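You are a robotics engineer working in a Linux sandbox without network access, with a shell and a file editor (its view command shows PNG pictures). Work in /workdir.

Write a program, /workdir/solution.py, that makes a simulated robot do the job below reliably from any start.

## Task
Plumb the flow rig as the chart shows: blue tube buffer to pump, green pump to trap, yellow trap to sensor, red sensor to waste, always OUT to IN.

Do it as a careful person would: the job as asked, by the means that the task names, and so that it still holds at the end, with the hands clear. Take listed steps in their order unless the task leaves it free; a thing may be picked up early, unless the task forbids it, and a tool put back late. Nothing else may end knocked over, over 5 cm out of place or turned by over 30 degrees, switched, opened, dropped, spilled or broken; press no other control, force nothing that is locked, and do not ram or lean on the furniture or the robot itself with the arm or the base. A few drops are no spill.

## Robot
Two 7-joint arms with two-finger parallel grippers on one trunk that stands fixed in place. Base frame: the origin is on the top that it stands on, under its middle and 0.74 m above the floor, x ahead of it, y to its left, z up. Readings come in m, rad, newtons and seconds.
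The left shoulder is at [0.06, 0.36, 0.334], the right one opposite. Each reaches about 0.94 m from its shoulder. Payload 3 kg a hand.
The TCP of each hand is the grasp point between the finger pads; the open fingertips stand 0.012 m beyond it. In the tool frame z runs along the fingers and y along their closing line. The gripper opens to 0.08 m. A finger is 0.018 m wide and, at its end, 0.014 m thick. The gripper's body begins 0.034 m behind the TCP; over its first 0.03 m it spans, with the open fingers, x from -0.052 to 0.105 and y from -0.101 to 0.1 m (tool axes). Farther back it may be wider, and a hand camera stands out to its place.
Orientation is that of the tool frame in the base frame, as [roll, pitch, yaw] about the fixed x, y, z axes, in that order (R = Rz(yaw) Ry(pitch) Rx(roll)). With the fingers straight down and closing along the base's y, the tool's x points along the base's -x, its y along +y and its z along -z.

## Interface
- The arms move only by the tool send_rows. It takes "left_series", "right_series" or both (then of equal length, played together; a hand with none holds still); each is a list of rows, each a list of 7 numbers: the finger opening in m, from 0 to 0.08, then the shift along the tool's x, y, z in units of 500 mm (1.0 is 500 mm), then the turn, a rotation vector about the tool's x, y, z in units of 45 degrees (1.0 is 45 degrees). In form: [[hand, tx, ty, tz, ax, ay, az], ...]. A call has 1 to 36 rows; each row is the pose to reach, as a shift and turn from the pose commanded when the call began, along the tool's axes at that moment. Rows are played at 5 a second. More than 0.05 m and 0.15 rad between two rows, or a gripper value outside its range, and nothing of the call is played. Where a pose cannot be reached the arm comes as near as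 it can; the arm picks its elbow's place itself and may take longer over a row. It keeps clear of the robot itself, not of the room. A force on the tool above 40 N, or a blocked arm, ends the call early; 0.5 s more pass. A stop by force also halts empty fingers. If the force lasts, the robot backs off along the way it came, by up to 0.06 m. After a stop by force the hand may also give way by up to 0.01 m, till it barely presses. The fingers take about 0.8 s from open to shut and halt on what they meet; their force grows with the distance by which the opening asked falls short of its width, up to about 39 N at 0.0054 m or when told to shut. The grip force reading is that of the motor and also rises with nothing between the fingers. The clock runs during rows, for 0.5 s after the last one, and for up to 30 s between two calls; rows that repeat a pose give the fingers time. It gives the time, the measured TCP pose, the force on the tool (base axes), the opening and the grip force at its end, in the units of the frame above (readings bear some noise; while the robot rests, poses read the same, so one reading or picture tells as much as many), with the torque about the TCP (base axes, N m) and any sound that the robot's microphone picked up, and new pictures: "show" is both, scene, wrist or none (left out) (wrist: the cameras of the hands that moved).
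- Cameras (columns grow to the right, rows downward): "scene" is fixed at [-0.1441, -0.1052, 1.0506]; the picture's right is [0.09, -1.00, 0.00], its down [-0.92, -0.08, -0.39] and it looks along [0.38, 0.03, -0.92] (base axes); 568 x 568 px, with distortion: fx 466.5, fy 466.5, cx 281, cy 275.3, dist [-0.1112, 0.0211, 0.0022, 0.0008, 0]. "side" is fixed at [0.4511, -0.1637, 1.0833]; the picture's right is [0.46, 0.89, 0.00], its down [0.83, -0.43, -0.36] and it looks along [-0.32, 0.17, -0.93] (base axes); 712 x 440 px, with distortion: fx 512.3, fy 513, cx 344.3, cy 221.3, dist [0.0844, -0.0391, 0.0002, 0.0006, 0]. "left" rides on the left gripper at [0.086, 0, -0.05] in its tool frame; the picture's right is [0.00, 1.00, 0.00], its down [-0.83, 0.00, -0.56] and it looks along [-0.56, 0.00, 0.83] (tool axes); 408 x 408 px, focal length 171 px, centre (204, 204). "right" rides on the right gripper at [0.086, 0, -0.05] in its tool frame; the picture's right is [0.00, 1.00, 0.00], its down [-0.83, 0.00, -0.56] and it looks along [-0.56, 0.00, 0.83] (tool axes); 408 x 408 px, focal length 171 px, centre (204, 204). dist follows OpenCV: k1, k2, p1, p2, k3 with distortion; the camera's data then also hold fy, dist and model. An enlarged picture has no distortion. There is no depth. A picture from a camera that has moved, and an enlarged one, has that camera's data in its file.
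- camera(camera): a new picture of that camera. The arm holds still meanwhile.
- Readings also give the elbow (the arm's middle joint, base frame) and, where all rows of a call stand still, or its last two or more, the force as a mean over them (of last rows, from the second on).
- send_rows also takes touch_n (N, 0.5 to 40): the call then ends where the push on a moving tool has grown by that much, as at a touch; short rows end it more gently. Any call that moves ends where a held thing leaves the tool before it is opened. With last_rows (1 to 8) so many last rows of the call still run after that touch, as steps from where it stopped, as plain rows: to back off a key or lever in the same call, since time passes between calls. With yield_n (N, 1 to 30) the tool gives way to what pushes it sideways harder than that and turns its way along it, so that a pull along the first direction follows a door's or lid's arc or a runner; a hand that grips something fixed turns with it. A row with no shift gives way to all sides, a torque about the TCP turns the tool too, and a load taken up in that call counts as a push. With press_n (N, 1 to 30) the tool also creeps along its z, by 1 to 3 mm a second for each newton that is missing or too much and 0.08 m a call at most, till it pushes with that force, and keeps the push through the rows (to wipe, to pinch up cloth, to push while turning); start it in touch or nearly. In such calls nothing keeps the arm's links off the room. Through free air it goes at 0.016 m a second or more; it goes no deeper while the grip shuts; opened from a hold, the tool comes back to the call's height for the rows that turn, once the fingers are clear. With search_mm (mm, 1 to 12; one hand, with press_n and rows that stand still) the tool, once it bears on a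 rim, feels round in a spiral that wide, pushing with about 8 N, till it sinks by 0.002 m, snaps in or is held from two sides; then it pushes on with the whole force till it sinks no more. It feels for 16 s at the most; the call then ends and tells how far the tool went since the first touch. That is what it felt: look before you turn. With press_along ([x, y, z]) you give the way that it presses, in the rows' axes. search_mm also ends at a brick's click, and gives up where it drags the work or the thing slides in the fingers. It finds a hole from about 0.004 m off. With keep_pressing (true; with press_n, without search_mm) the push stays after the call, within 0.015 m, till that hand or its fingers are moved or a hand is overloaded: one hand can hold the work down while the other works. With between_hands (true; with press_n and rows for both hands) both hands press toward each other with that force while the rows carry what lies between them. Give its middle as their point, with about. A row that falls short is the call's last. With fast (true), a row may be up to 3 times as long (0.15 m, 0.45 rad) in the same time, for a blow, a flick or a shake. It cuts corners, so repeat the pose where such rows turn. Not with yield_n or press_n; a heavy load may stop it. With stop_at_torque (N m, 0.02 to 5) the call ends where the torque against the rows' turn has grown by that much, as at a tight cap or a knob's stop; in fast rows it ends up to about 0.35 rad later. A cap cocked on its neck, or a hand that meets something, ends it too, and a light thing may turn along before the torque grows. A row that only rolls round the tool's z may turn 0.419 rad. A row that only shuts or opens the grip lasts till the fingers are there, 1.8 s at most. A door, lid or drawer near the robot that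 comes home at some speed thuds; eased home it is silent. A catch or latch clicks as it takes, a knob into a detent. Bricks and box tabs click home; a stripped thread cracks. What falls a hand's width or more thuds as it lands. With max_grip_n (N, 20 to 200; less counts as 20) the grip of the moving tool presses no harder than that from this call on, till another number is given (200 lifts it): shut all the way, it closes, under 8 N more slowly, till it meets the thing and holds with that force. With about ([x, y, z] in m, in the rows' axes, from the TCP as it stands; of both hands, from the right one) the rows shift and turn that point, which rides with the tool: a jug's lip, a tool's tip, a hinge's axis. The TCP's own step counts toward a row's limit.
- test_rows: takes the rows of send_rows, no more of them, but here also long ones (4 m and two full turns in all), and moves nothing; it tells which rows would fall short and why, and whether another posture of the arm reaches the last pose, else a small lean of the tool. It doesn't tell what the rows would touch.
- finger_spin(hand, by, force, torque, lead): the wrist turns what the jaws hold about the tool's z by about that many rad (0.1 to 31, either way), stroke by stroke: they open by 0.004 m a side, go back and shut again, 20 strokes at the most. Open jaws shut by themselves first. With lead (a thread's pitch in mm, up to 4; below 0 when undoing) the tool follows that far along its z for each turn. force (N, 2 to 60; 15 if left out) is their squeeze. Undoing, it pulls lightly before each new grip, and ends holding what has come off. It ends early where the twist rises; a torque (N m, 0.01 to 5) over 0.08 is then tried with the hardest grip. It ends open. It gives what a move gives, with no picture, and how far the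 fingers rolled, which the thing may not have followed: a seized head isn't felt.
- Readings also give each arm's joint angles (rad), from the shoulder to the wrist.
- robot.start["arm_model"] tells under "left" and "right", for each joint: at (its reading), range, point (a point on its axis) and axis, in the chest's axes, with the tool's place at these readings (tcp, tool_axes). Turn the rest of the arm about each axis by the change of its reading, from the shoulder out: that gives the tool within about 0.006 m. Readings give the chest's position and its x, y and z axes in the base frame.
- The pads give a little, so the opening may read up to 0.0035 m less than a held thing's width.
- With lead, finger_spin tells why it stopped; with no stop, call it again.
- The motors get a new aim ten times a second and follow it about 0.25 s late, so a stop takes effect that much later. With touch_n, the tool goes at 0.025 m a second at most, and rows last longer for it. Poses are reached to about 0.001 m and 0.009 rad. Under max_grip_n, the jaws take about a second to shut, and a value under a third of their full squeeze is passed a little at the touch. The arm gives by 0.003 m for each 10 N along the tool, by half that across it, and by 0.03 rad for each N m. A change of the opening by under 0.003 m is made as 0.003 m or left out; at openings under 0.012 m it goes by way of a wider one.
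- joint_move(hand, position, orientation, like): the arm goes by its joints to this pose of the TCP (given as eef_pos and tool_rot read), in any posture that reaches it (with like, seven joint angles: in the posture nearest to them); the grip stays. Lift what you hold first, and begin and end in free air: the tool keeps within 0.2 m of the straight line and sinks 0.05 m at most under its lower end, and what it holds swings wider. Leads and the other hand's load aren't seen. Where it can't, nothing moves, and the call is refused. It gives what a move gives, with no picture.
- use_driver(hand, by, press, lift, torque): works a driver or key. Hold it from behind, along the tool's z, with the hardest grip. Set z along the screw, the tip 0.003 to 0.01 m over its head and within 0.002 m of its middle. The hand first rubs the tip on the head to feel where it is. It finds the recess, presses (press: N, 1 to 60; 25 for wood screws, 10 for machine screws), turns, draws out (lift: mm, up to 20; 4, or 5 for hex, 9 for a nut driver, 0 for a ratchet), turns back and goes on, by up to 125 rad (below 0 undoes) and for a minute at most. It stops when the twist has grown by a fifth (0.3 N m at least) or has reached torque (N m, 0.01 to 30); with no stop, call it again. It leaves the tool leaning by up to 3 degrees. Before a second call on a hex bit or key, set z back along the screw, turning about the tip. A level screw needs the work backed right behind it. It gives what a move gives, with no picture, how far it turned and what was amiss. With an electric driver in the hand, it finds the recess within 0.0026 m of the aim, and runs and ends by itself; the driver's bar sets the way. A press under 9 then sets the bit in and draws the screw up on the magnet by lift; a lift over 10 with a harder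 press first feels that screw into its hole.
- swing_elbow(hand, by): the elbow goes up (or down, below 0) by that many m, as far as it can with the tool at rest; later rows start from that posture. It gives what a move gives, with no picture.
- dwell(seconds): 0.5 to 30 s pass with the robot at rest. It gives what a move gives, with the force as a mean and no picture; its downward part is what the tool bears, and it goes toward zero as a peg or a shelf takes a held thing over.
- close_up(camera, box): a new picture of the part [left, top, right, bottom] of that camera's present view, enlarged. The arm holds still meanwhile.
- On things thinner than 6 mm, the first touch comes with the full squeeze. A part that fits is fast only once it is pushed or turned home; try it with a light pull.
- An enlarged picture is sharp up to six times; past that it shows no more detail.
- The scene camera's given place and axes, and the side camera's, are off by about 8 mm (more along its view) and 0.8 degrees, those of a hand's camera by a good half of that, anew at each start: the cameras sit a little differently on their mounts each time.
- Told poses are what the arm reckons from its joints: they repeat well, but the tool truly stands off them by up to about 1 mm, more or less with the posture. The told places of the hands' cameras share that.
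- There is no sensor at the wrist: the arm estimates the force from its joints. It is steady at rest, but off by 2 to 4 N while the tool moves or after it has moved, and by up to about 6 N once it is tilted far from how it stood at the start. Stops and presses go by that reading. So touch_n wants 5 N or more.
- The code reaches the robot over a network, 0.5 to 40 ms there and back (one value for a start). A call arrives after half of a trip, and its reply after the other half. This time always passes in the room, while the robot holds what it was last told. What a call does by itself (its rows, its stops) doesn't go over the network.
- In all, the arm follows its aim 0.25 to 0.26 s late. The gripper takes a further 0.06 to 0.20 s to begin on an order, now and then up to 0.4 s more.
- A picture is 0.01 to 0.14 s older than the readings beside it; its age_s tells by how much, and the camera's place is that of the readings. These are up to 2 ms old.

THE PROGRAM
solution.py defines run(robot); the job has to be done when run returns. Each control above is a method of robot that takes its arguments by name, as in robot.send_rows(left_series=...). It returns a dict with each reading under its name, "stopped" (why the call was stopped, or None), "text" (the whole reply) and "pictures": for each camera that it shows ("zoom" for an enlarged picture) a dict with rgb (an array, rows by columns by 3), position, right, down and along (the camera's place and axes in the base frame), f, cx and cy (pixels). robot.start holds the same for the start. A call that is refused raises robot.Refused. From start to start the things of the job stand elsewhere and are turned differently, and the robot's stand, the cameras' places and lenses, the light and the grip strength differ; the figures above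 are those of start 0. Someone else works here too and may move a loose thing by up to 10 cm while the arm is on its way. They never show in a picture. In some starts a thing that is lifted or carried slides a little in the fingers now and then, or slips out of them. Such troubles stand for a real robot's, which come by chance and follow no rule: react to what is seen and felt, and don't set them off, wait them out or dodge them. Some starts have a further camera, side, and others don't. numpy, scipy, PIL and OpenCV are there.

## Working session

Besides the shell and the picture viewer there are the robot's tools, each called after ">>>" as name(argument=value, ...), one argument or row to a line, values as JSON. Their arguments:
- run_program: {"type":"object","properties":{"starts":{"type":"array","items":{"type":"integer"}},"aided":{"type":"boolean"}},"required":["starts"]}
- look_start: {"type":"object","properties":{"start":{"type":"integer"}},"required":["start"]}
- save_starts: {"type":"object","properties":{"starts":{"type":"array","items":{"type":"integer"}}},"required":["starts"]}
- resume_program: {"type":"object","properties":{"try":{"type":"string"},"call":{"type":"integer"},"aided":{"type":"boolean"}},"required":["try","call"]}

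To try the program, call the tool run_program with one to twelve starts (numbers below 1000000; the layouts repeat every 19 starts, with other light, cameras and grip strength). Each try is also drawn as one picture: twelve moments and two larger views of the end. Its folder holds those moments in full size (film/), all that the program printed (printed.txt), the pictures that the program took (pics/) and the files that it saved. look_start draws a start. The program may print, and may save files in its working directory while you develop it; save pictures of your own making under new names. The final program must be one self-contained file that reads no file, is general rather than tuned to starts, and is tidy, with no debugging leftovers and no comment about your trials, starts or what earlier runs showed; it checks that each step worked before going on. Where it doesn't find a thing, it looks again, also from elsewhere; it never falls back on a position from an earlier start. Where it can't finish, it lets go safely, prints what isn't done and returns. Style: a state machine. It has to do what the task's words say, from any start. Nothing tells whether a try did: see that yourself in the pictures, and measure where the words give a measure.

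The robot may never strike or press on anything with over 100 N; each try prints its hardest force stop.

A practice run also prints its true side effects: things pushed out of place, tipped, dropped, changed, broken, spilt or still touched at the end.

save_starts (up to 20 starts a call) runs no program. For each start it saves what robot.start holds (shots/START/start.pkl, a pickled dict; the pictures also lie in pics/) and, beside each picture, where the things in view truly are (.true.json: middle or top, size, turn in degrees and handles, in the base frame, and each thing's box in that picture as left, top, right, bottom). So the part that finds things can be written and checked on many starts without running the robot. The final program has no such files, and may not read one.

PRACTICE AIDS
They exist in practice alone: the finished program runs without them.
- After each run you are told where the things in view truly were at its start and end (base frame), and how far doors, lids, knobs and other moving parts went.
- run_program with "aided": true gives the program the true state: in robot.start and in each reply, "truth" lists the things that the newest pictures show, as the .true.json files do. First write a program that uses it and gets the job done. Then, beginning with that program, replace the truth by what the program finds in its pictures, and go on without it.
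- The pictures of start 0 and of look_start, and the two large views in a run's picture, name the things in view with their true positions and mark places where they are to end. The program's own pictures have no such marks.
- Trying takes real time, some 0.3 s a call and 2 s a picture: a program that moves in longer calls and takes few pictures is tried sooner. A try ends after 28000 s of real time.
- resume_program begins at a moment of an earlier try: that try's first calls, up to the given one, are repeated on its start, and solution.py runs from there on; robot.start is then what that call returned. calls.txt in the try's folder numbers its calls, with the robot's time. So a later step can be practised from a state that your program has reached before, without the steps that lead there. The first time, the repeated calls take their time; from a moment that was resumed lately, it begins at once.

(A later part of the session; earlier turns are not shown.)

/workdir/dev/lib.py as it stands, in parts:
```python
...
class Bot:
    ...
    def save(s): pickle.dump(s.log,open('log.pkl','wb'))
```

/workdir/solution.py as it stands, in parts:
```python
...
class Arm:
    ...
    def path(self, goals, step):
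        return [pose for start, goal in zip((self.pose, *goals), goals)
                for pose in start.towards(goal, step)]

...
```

>>> run_program(
  starts=[5000,5001,5002,5003,5004,5005,5006,5007,5008,5009,5010,5011],
)

```text
start 5000: the program ran to its end; ended at 608 s after 467 calls; force stops 0; side effects: none; picture: runs/072_start5000/film.png
truly, at the start (base frame, m): yellow tube middle [0.054, 0.146, 0.005]; yellow connector middle [0.151, 0.167, 0.007], turned -99.0 degrees; yellow connector middle [0.164, 0.122, 0.007], turned -92.0 degrees; red tube middle [0.124, 0.156, 0.003]; red connector middle [0.218, 0.208, 0.007], turned -74.0 degrees; red connector middle [0.23, 0.159, 0.007], turned -75.0 degrees; blue tube middle [0.139, -0.094, 0.003]; blue connector middle [0.225, -0.03, 0.007], turned -67.0 degrees; blue connector middle [0.244, -0.076, 0.007], turned -67.0 degrees; green tube middle [0.085, -0.156, 0.004]; green connector middle [0.17, -0.092, 0.007], turned -67.0 degrees; green connector middle [0.19, -0.138, 0.007], turned -66.0 degrees; plumbing chart middle [0.511, 0.031, 0.133], turned -93.0 degrees
truly, at the end (base frame, m): yellow tube middle [0.176, 0.053, 0.026]; yellow connector middle [0.269, 0.136, 0.047], turned -90.0 degrees; yellow connector middle [0.269, -0.036, 0.047], turned -90.0 degrees; red tube middle [0.171, -0.134, 0.022]; red connector middle [0.269, -0.088, 0.047], turned -90.0 degrees; red connector middle [0.269, -0.174, 0.047], turned -90.0 degrees; blue tube middle [0.18, 0.176, 0.024]; blue connector middle [0.269, 0.274, 0.047], turned -89.0 degrees; blue connector middle [0.269, 0.076, 0.047], turned -90.0 degrees; green tube middle [0.175, 0.106, 0.025]; green connector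 middle [0.269, 0.188, 0.047], turned -90.0 degrees; green connector middle [0.269, 0.024, 0.047], turned -90.0 degrees
All four tubes are plugged in.

start 5001: the program ran to its end; ended at 721 s after 494 calls; force stops 0; side effects: none; picture: runs/072_start5001/film.png
truly, at the start (base frame, m): yellow tube middle [0.156, 0.175, 0.003]; yellow connector middle [0.259, 0.204, 0.007], turned -88.0 degrees; yellow connector middle [0.261, 0.154, 0.007], turned -88.0 degrees; red tube middle [0.122, -0.02, 0.003]; red connector middle [0.193, 0.059, 0.007], turned -55.0 degrees; red connector middle [0.221, 0.018, 0.007], turned -55.0 degrees; blue tube middle [0.071, -0.113, 0.003]; blue connector middle [0.17, -0.073, 0.007], turned -81.0 degrees; blue connector middle [0.177, -0.122, 0.007], turned -81.0 degrees; green tube middle [0.066, -0.188, 0.003]; green connector middle [0.17, -0.166, 0.007], turned -92.0 degrees; green connector middle [0.169, -0.216, 0.007], turned -92.0 degrees; plumbing chart middle [0.52, 0.038, 0.133], turned -90.0 degrees
truly, at the end (base frame, m): yellow tube middle [0.176, 0.001, 0.026]; yellow connector middle [0.269, 0.086, 0.047], turned -90.0 degrees; yellow connector middle [0.269, -0.086, 0.047], turned -90.0 degrees; red tube middle [0.171, -0.183, 0.022]; red connector middle [0.269, -0.138, 0.047], turned -90.0 degrees; red connector middle [0.269, -0.224, 0.047], turned -90.0 degrees; blue tube middle [0.181, 0.125, 0.024]; blue connector middle [0.269, 0.224, 0.047], turned -90.0 degrees; blue connector middle [0.269, 0.026, 0.047], turned -89.0 degrees; green tube middle [0.175, 0.056, 0.025]; green connector middle [0.269, 0.138, 0.047], turned -89.0 degrees; green connector middle [0.269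, -0.026, 0.047], turned -90.0 degrees
All four tubes are plugged in.

start 5002: the program ran to its end; ended at 871 s after 615 calls; force stops 0; side effects: none; picture: runs/072_start5002/film.png
truly, at the start (base frame, m): yellow tube middle [0.088, 0.118, 0.004]; yellow connector middle [0.179, 0.173, 0.007], turned -73.0 degrees; yellow connector middle [0.195, 0.126, 0.007], turned -73.0 degrees; red tube middle [0.162, 0.117, 0.003]; red connector middle [0.242, 0.188, 0.007], turned -62.0 degrees; red connector middle [0.265, 0.143, 0.007], turned -62.0 degrees; blue tube middle [0.111, -0.078, 0.003]; blue connector middle [0.216, -0.059, 0.007], turned -94.0 degrees; blue connector middle [0.213, -0.109, 0.007], turned -94.0 degrees; green tube middle [0.058, -0.185, 0.003]; green connector middle [0.145, -0.123, 0.007], turned -68.0 degrees; green connector middle [0.164, -0.169, 0.007], turned -68.0 degrees; plumbing chart middle [0.532, -0.051, 0.133], turned -91.0 degrees
truly, at the end (base frame, m): yellow tube middle [0.176, 0.003, 0.025]; yellow connector middle [0.269, 0.086, 0.047], turned -90.0 degrees; yellow connector middle [0.269, -0.086, 0.047], turned -90.0 degrees; red tube middle [0.171, -0.183, 0.022]; red connector middle [0.269, -0.138, 0.047], turned -90.0 degrees; red connector middle [0.269, -0.224, 0.047], turned -90.0 degrees; blue tube middle [0.18, 0.125, 0.024]; blue connector middle [0.269, 0.224, 0.047], turned -90.0 degrees; blue connector middle [0.269, 0.026, 0.047], turned -90.0 degrees; green tube middle [0.175, 0.056, 0.025]; green connector middle [0.269, 0.138, 0.047], turned -90.0 degrees; green connector middle [0.269, -0.026, 0.047], turned -89.0 degrees
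take: stopped in row 4 (right hand): the held thing left the tool; the commanded pose is now the measured one
carry: stopped in row 8 (right hand): the held thing left the tool; the commanded pose is now the measured one
All four tubes are plugged in.

start 5003: the program ran to its end; ended at 1034 s after 662 calls; force stops 0; side effects: none; picture: runs/072_start5003/film.png
truly, at the start (base frame, m): yellow tube middle [0.084, 0.117, 0.004]; yellow connector middle [0.157, 0.195, 0.007], turned -57.0 degrees; yellow connector middle [0.185, 0.154, 0.007], turned -59.0 degrees; red tube middle [0.101, 0.074, 0.004]; red connector middle [0.216, 0.074, 0.007], turned -99.0 degrees; red connector middle [0.187, 0.024, 0.007], turned -99.0 degrees; blue tube middle [0.076, -0.106, 0.003]; blue connector middle [0.179, -0.079, 0.007], turned -89.0 degrees; blue connector middle [0.18, -0.129, 0.007], turned -89.0 degrees; green tube middle [0.146, -0.151, 0.003]; green connector middle [0.255, -0.138, 0.007], turned -124.0 degrees; green connector middle [0.228, -0.179, 0.007], turned -124.0 degrees; plumbing chart middle [0.519, 0.09, 0.133], turned -94.0 degrees
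truly, at the end (base frame, m): yellow tube middle [0.179, 0.005, 0.032]; yellow connector middle [0.269, 0.086, 0.047], turned -90.0 degrees; yellow connector middle [0.269, -0.086, 0.047], turned -90.0 degrees; red tube middle [0.17, -0.18, 0.027]; red connector middle [0.269, -0.224, 0.047], turned 90.0 degrees; red connector middle [0.269, -0.138, 0.047], turned 90.0 degrees; blue tube middle [0.18, 0.125, 0.025]; blue connector middle [0.269, 0.224, 0.047], turned -90.0 degrees; blue connector middle [0.269, 0.026, 0.047], turned -90.0 degrees; green tube middle [0.183, 0.036, 0.027]; green connector middle [0.269, 0.138, 0.047], turned -90.0 degrees; green connector middle [0.269, -0.026, 0.047], turned -90.0 degrees
All four tubes are plugged in.

start 5004: the program ran to its end; ended at 1508 s after 1020 calls; force stops 0; side effects: none; picture: runs/072_start5004/film.png
truly, at the start (base frame, m): yellow tube middle [0.083, 0.178, 0.003]; yellow connector middle [0.189, 0.176, 0.007], turned -105.0 degrees; yellow connector middle [0.177, 0.128, 0.007], turned -105.0 degrees; red tube middle [0.061, 0.094, 0.003]; red connector middle [0.167, 0.081, 0.007], turned -110.0 degrees; red connector middle [0.149, 0.035, 0.007], turned -111.0 degrees; blue tube middle [0.135, 0.02, 0.003]; blue connector middle [0.239, 0.041, 0.007], turned -92.0 degrees; blue connector middle [0.237, -0.009, 0.007], turned -92.0 degrees; green tube middle [0.131, -0.12, 0.003]; green connector middle [0.228, -0.165, 0.007], turned -128.0 degrees; green connector middle [0.197, -0.204, 0.007], turned -128.0 degrees; plumbing chart middle [0.513, 0.035, 0.133], turned -92.0 degrees
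truly, at the end (base frame, m): yellow tube middle [0.176, 0.004, 0.025]; yellow connector middle [0.269, 0.086, 0.047], turned -90.0 degrees; yellow connector middle [0.268, -0.085, 0.047], turned -93.0 degrees; red tube middle [0.217, -0.169, 0.045]; red connector middle [0.269, -0.138, 0.047], turned -90.0 degrees; red connector middle [0.269, -0.224, 0.047], turned 90.0 degrees; blue tube middle [0.18, 0.125, 0.024]; blue connector middle [0.269, 0.224, 0.047], turned -90.0 degrees; blue connector middle [0.269, 0.026, 0.047], turned -90.0 degrees; green tube middle [0.174, 0.057, 0.025]; green connector middle [0.269, 0.138, 0.047], turned -90.0 degrees; green connector middle [0.268, -0.026, 0.047], turned -90.0 degrees
All four tubes are plugged in.

start 5005: the program ran to its end; ended at 727 s after 468 calls; force stops 0; side effects: none; picture: runs/072_start5005/film.png
truly, at the start (base frame, m): yellow tube middle [-0.003, 0.181, 0.003]; yellow connector middle [0.104, 0.18, 0.007], turned -104.0 degrees; yellow connector middle [0.092, 0.131, 0.007], turned -104.0 degrees; red tube middle [0.118, 0.076, 0.003]; red connector middle [0.217, 0.116, 0.007], turned -81.0 degrees; red connector middle [0.225, 0.067, 0.007], turned -81.0 degrees; blue tube middle [0.156, 0.001, 0.003]; blue connector middle [0.262, -0.002, 0.007], turned -105.0 degrees; blue connector middle [0.249, -0.05, 0.007], turned -105.0 degrees; green tube middle [0.052, -0.141, 0.003]; green connector middle [0.159, -0.136, 0.007], turned -101.0 degrees; green connector middle [0.149, -0.185, 0.007], turned -101.0 degrees; plumbing chart middle [0.516, -0.032, 0.133], turned -93.0 degrees
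truly, at the end (base frame, m): yellow tube middle [0.176, 0.002, 0.026]; yellow connector middle [0.269, 0.086, 0.047], turned -90.0 degrees; yellow connector middle [0.269, -0.086, 0.047], turned -90.0 degrees; red tube middle [0.171, -0.184, 0.022]; red connector middle [0.269, -0.138, 0.047], turned -90.0 degrees; red connector middle [0.269, -0.224, 0.047], turned -91.0 degrees; blue tube middle [0.18, 0.125, 0.024]; blue connector middle [0.269, 0.224, 0.047], turned -90.0 degrees; blue connector middle [0.269, 0.026, 0.047], turned -90.0 degrees; green tube middle [0.175, 0.056, 0.025]; green connector middle [0.269, 0.138, 0.047], turned -90.0 degrees; green connector middle [0.269, -0.026, 0.047], turned -90.0 degrees
All four tubes are plugged in.

start 5006: the program ran to its end; ended at 813 s after 539 calls; force stops 0; side effects: none; picture: runs/072_start5006/film.png
truly, at the start (base frame, m): yellow tube middle [0.021, 0.147, 0.005]; yellow connector middle [0.126, 0.165, 0.007], turned -95.0 degrees; yellow connector middle [0.124, 0.117, 0.007], turned -92.0 degrees; red tube middle [0.106, 0.124, 0.003]; red connector middle [0.203, 0.08, 0.007], turned -128.0 degrees; red connector middle [0.172, 0.04, 0.007], turned -128.0 degrees; blue tube middle [0.121, -0.099, 0.003]; blue connector middle [0.195, -0.022, 0.007], turned -57.0 degrees; blue connector middle [0.222, -0.064, 0.007], turned -57.0 degrees; green tube middle [0.078, -0.202, 0.003]; green connector middle [0.185, -0.195, 0.007], turned -100.0 degrees; green connector middle [0.176, -0.244, 0.007], turned -100.0 degrees; plumbing chart middle [0.522, -0.015, 0.133], turned -89.0 degrees
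truly, at the end (base frame, m): yellow tube middle [0.177, 0.004, 0.023]; yellow connector middle [0.269, 0.086, 0.047], turned -90.0 degrees; yellow connector middle [0.269, -0.086, 0.047], turned -90.0 degrees; red tube middle [0.171, -0.183, 0.022]; red connector middle [0.269, -0.138, 0.047], turned -90.0 degrees; red connector middle [0.269, -0.224, 0.047], turned -90.0 degrees; blue tube middle [0.18, 0.125, 0.024]; blue connector middle [0.269, 0.224, 0.047], turned -90.0 degrees; blue connector middle [0.269, 0.026, 0.047], turned -90.0 degrees; green tube middle [0.175, 0.056, 0.025]; green connector middle [0.269, 0.138, 0.047], turned -90.0 degrees; green connector middle [0.269, -0.026, 0.047], turned -90.0 degrees
All four tubes are plugged in.

start 5007: the program ran to its end; ended at 865 s after 588 calls; force stops 0; side effects: none; picture: runs/072_start5007/film.png
truly, at the start (base frame, m): yellow tube middle [0.155, 0.105, 0.003]; yellow connector middle [0.225, 0.185, 0.007], turned -56.0 degrees; yellow connector middle [0.255, 0.145, 0.007], turned -55.0 degrees; red tube middle [0.072, 0.091, 0.005]; red connector middle [0.177, 0.071, 0.007], turned -110.0 degrees; red connector middle [0.165, 0.057, 0.007], turned -97.0 degrees; blue tube middle [0.123, -0.019, 0.003]; blue connector middle [0.221, -0.057, 0.007], turned -122.0 degrees; blue connector middle [0.195, -0.099, 0.007], turned -127.0 degrees; green tube middle [0.141, -0.197, 0.003]; green connector middle [0.248, -0.203, 0.007], turned -106.0 degrees; green connector middle [0.234, -0.251, 0.007], turned -106.0 degrees; plumbing chart middle [0.514, 0.004, 0.133], turned -90.0 degrees
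truly, at the end (base frame, m): yellow tube middle [0.176, 0.002, 0.026]; yellow connector middle [0.269, 0.086, 0.047], turned -90.0 degrees; yellow connector middle [0.269, -0.086, 0.047], turned -91.0 degrees; red tube middle [0.17, -0.177, 0.026]; red connector middle [0.269, -0.138, 0.047], turned -90.0 degrees; red connector middle [0.269, -0.224, 0.047], turned -90.0 degrees; blue tube middle [0.18, 0.126, 0.024]; blue connector middle [0.269, 0.224, 0.047], turned -90.0 degrees; blue connector middle [0.269, 0.026, 0.047], turned -90.0 degrees; green tube middle [0.175, 0.056, 0.025]; green connector middle [0.269, 0.138, 0.047], turned -90.0 degrees; green connector middle [0.269, -0.026, 0.047], turned -90.0 degrees
lay_out: the tube is caught
All four tubes are plugged in.

start 5008: the program ran to its end; ended at 1141 s after 784 calls; force stops 0; side effects: none; picture: runs/072_start5008/film.png
truly, at the start (base frame, m): yellow tube middle [0.096, 0.152, 0.005]; yellow connector middle [0.165, 0.233, 0.007], turned -54.0 degrees; yellow connector middle [0.194, 0.194, 0.007], turned -53.0 degrees; red tube middle [0.105, 0.141, 0.005]; red connector middle [0.204, 0.102, 0.007], turned -126.0 degrees; red connector middle [0.174, 0.059, 0.007], turned -125.0 degrees; blue tube middle [0.058, -0.087, 0.004]; blue connector middle [0.14, -0.018, 0.007], turned -63.0 degrees; blue connector middle [0.162, -0.063, 0.007], turned -63.0 degrees; green tube middle [0.14, -0.117, 0.003]; green connector middle [0.246, -0.13, 0.007], turned -110.0 degrees; green connector middle [0.229, -0.177, 0.007], turned -110.0 degrees; plumbing chart middle [0.508, -0.004, 0.133], turned -91.0 degrees
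truly, at the end (base frame, m): yellow tube middle [0.206, 0.01, 0.044]; yellow connector middle [0.269, 0.086, 0.047], turned -90.0 degrees; yellow connector middle [0.269, -0.086, 0.047], turned -90.0 degrees; red tube middle [0.169, -0.187, 0.027]; red connector middle [0.269, -0.138, 0.047], turned -90.0 degrees; red connector middle [0.269, -0.224, 0.047], turned -90.0 degrees; blue tube middle [0.18, 0.126, 0.024]; blue connector middle [0.269, 0.224, 0.047], turned -89.0 degrees; blue connector middle [0.269, 0.026, 0.047], turned -90.0 degrees; green tube middle [0.175, 0.057, 0.024]; green connector middle [0.269, 0.138, 0.047], turned -89.0 degrees; green connector middle [0.269, -0.026, 0.046], turned -89.0 degrees
lay_out: the tube is caught
carry: stopped in row 5 (left hand): the held thing left the tool; the commanded pose is now the measured one
All four tubes are plugged in.

start 5009: the program ran to its end; ended at 714 s after 490 calls; force stops 0; side effects: none; picture: runs/072_start5009/film.png
truly, at the start (base frame, m): yellow tube middle [0.109, 0.169, 0.003]; yellow connector middle [0.215, 0.185, 0.007], turned -95.0 degrees; yellow connector middle [0.21, 0.135, 0.007], turned -95.0 degrees; red tube middle [0.14, 0.003, 0.003]; red connector middle [0.217, 0.077, 0.007], turned -60.0 degrees; red connector middle [0.242, 0.033, 0.007], turned -60.0 degrees; blue tube middle [0.079, -0.122, 0.003]; blue connector middle [0.154, -0.046, 0.007], turned -58.0 degrees; blue connector middle [0.18, -0.088, 0.007], turned -58.0 degrees; green tube middle [0.135, -0.218, 0.003]; green connector middle [0.24, -0.234, 0.007], turned -112.0 degrees; green connector middle [0.221, -0.281, 0.007], turned -112.0 degrees; plumbing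 chart middle [0.514, 0.0, 0.133], turned -87.0 degrees
truly, at the end (base frame, m): yellow tube middle [0.176, 0.003, 0.026]; yellow connector middle [0.269, 0.086, 0.047], turned -90.0 degrees; yellow connector middle [0.269, -0.086, 0.047], turned -90.0 degrees; red tube middle [0.171, -0.183, 0.022]; red connector middle [0.269, -0.138, 0.047], turned -90.0 degrees; red connector middle [0.269, -0.224, 0.047], turned -90.0 degrees; blue tube middle [0.18, 0.124, 0.024]; blue connector middle [0.269, 0.224, 0.047], turned -90.0 degrees; blue connector middle [0.269, 0.026, 0.047], turned -90.0 degrees; green tube middle [0.175, 0.056, 0.025]; green connector middle [0.269, 0.138, 0.047], turned -90.0 degrees; green connector middle [0.269, -0.026, 0.046], turned -89.0 degrees
All four tubes are plugged in.

start 5010: the program ran to its end; ended at 716 s after 470 calls; force stops 0; side effects: none; picture: runs/072_start5010/film.png
truly, at the start (base frame, m): yellow tube middle [0.151, 0.178, 0.003]; yellow connector middle [0.254, 0.206, 0.007], turned -88.0 degrees; yellow connector middle [0.255, 0.156, 0.007], turned -88.0 degrees; red tube middle [0.149, 0.007, 0.003]; red connector middle [0.229, 0.076, 0.007], turned -69.0 degrees; red connector middle [0.257, 0.026, 0.007], turned -66.0 degrees; blue tube middle [0.142, -0.011, 0.006]; blue connector middle [0.25, -0.016, 0.007], turned -104.0 degrees; blue connector middle [0.233, -0.063, 0.007], turned -105.0 degrees; green tube middle [0.084, -0.134, 0.003]; green connector middle [0.188, -0.158, 0.007], turned -117.0 degrees; green connector middle [0.166, -0.203, 0.007], turned -117.0 degrees; plumbing chart middle [0.528, -0.038, 0.133], turned -91.0 degrees
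truly, at the end (base frame, m): yellow tube middle [0.176, 0.001, 0.026]; yellow connector middle [0.269, 0.086, 0.047], turned -90.0 degrees; yellow connector middle [0.269, -0.086, 0.047], turned -90.0 degrees; red tube middle [0.171, -0.18, 0.023]; red connector middle [0.269, -0.138, 0.047], turned -90.0 degrees; red connector middle [0.269, -0.224, 0.047], turned -90.0 degrees; blue tube middle [0.18, 0.126, 0.023]; blue connector middle [0.269, 0.224, 0.046], turned -89.0 degrees; blue connector middle [0.269, 0.026, 0.047], turned -90.0 degrees; green tube middle [0.175, 0.056, 0.025]; green connector middle [0.269, 0.138, 0.047], turned -90.0 degrees; green connector middle [0.269, -0.026, 0.047], turned -90.0 degrees
All four tubes are plugged in.

start 5011: the program ran to its end; ended at 774 s after 511 calls; force stops 0; side effects: none; picture: runs/072_start5011/film.png
truly, at the start (base frame, m): yellow tube middle [0.08, 0.19, 0.004]; yellow connector middle [0.175, 0.243, 0.007], turned -72.0 degrees; yellow connector middle [0.182, 0.199, 0.007], turned -70.0 degrees; red tube middle [0.123, 0.137, 0.004]; red connector middle [0.222, 0.161, 0.007], turned -95.0 degrees; red connector middle [0.23, 0.109, 0.007], turned -91.0 degrees; blue tube middle [0.067, -0.118, 0.003]; blue connector middle [0.151, -0.053, 0.007], turned -66.0 degrees; blue connector middle [0.172, -0.099, 0.007], turned -66.0 degrees; green tube middle [0.137, -0.152, 0.003]; green connector middle [0.239, -0.11, 0.007], turned -95.0 degrees; green connector middle [0.235, -0.16, 0.007], turned -95.0 degrees; plumbing chart middle [0.507, -0.003, 0.133], turned -91.0 degrees
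truly, at the end (base frame, m): yellow tube middle [0.176, 0.001, 0.024]; yellow connector middle [0.269, 0.086, 0.047], turned -89.0 degrees; yellow connector middle [0.269, -0.086, 0.047], turned -90.0 degrees; red tube middle [0.17, -0.184, 0.025]; red connector middle [0.269, -0.224, 0.047], turned 90.0 degrees; red connector middle [0.269, -0.138, 0.047], turned 90.0 degrees; blue tube middle [0.18, 0.125, 0.024]; blue connector middle [0.269, 0.224, 0.047], turned -90.0 degrees; blue connector middle [0.269, 0.026, 0.047], turned -90.0 degrees; green tube middle [0.176, 0.046, 0.025]; green connector middle [0.269, 0.138, 0.047], turned -89.0 degrees; green connector middle [0.269, -0.026, 0.047], turned -90.0 degrees
All four tubes are plugged in.
```

```bash
cd /workdir && python3 - <<'EOF'
from PIL import Image
import glob,os
r='runs/072_start5004'
fs=sorted(glob.glob(r+'/pics/*_zoom.png'),key=lambda f:int(os.path.basename(f).split('_')[0]))[-3:]
ims=[Image.open(f).convert('RGB').rotate(180) for f in fs]
im=Image.open(sorted(glob.glob(r+'/film/*.png'))[-1]).convert('RGB'); w,h=im.size
ims.append(im.crop((int(w*.15),int(h*.2),int(w*.85),int(h*.9))))
out=Image.new('RGB',(1200,1200))
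for k,i in enumerate(ims): out.paste(i.resize((600,600),Image.LANCZOS),(600*(k%2),600*(k//2)))
out.save('v/a.png')
EOF
md5sum solution.py dev/final_072.py runs/072_start5004/solution.py
```

```text
72ae0cc8c6e87519d95c8dc44d436210  solution.py
72ae0cc8c6e87519d95c8dc44d436210  dev/final_072.py
72ae0cc8c6e87519d95c8dc44d436210  runs/072_start5004/solution.py
```

View /workdir/v/a.png

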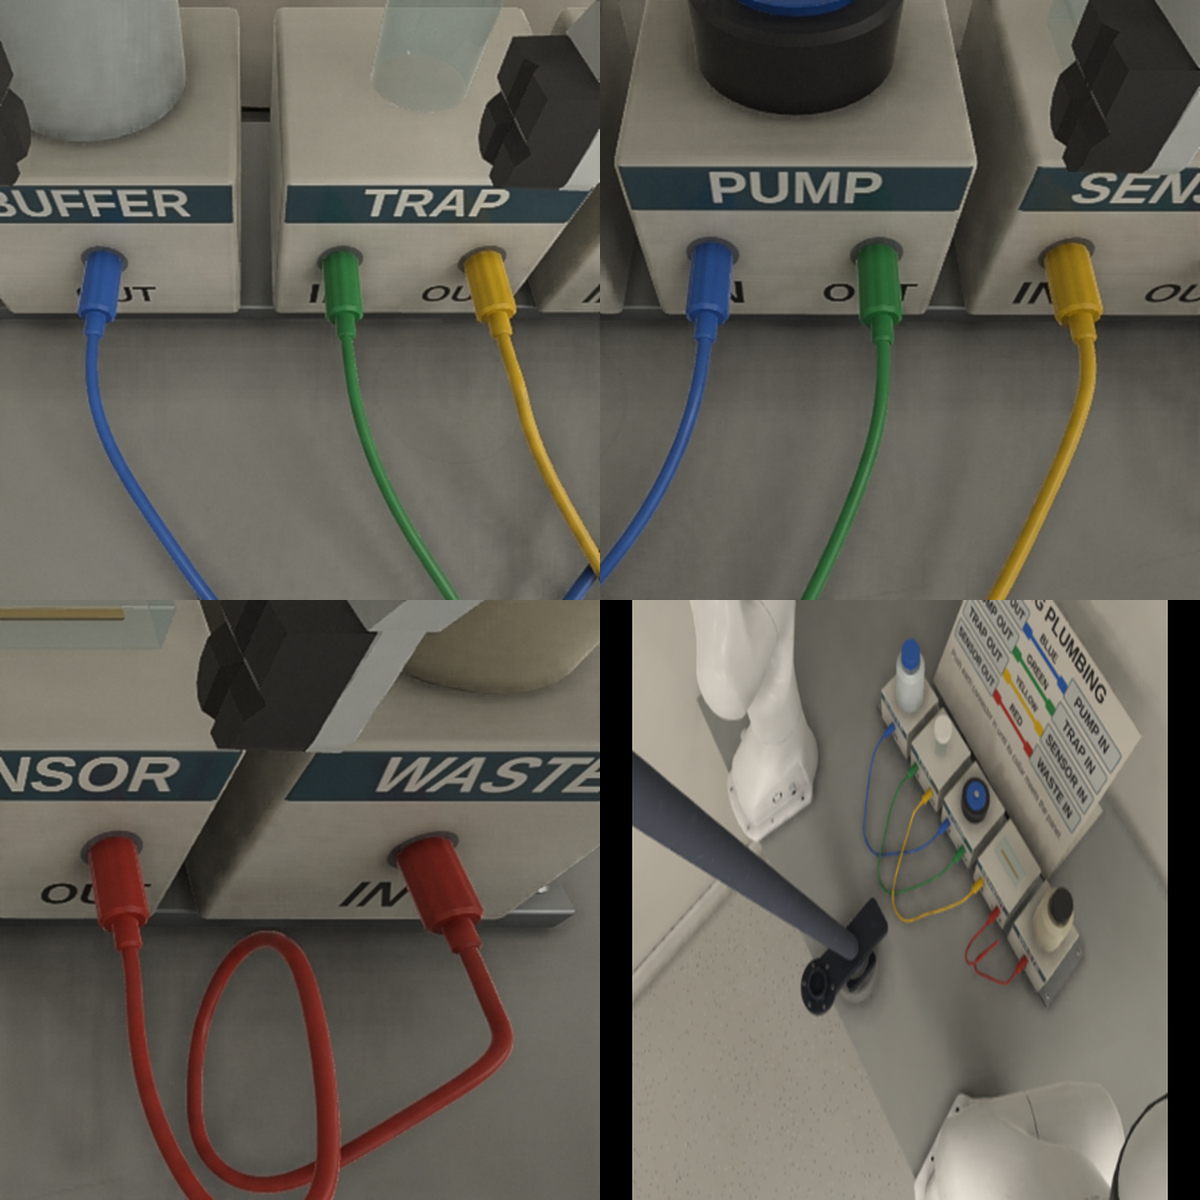

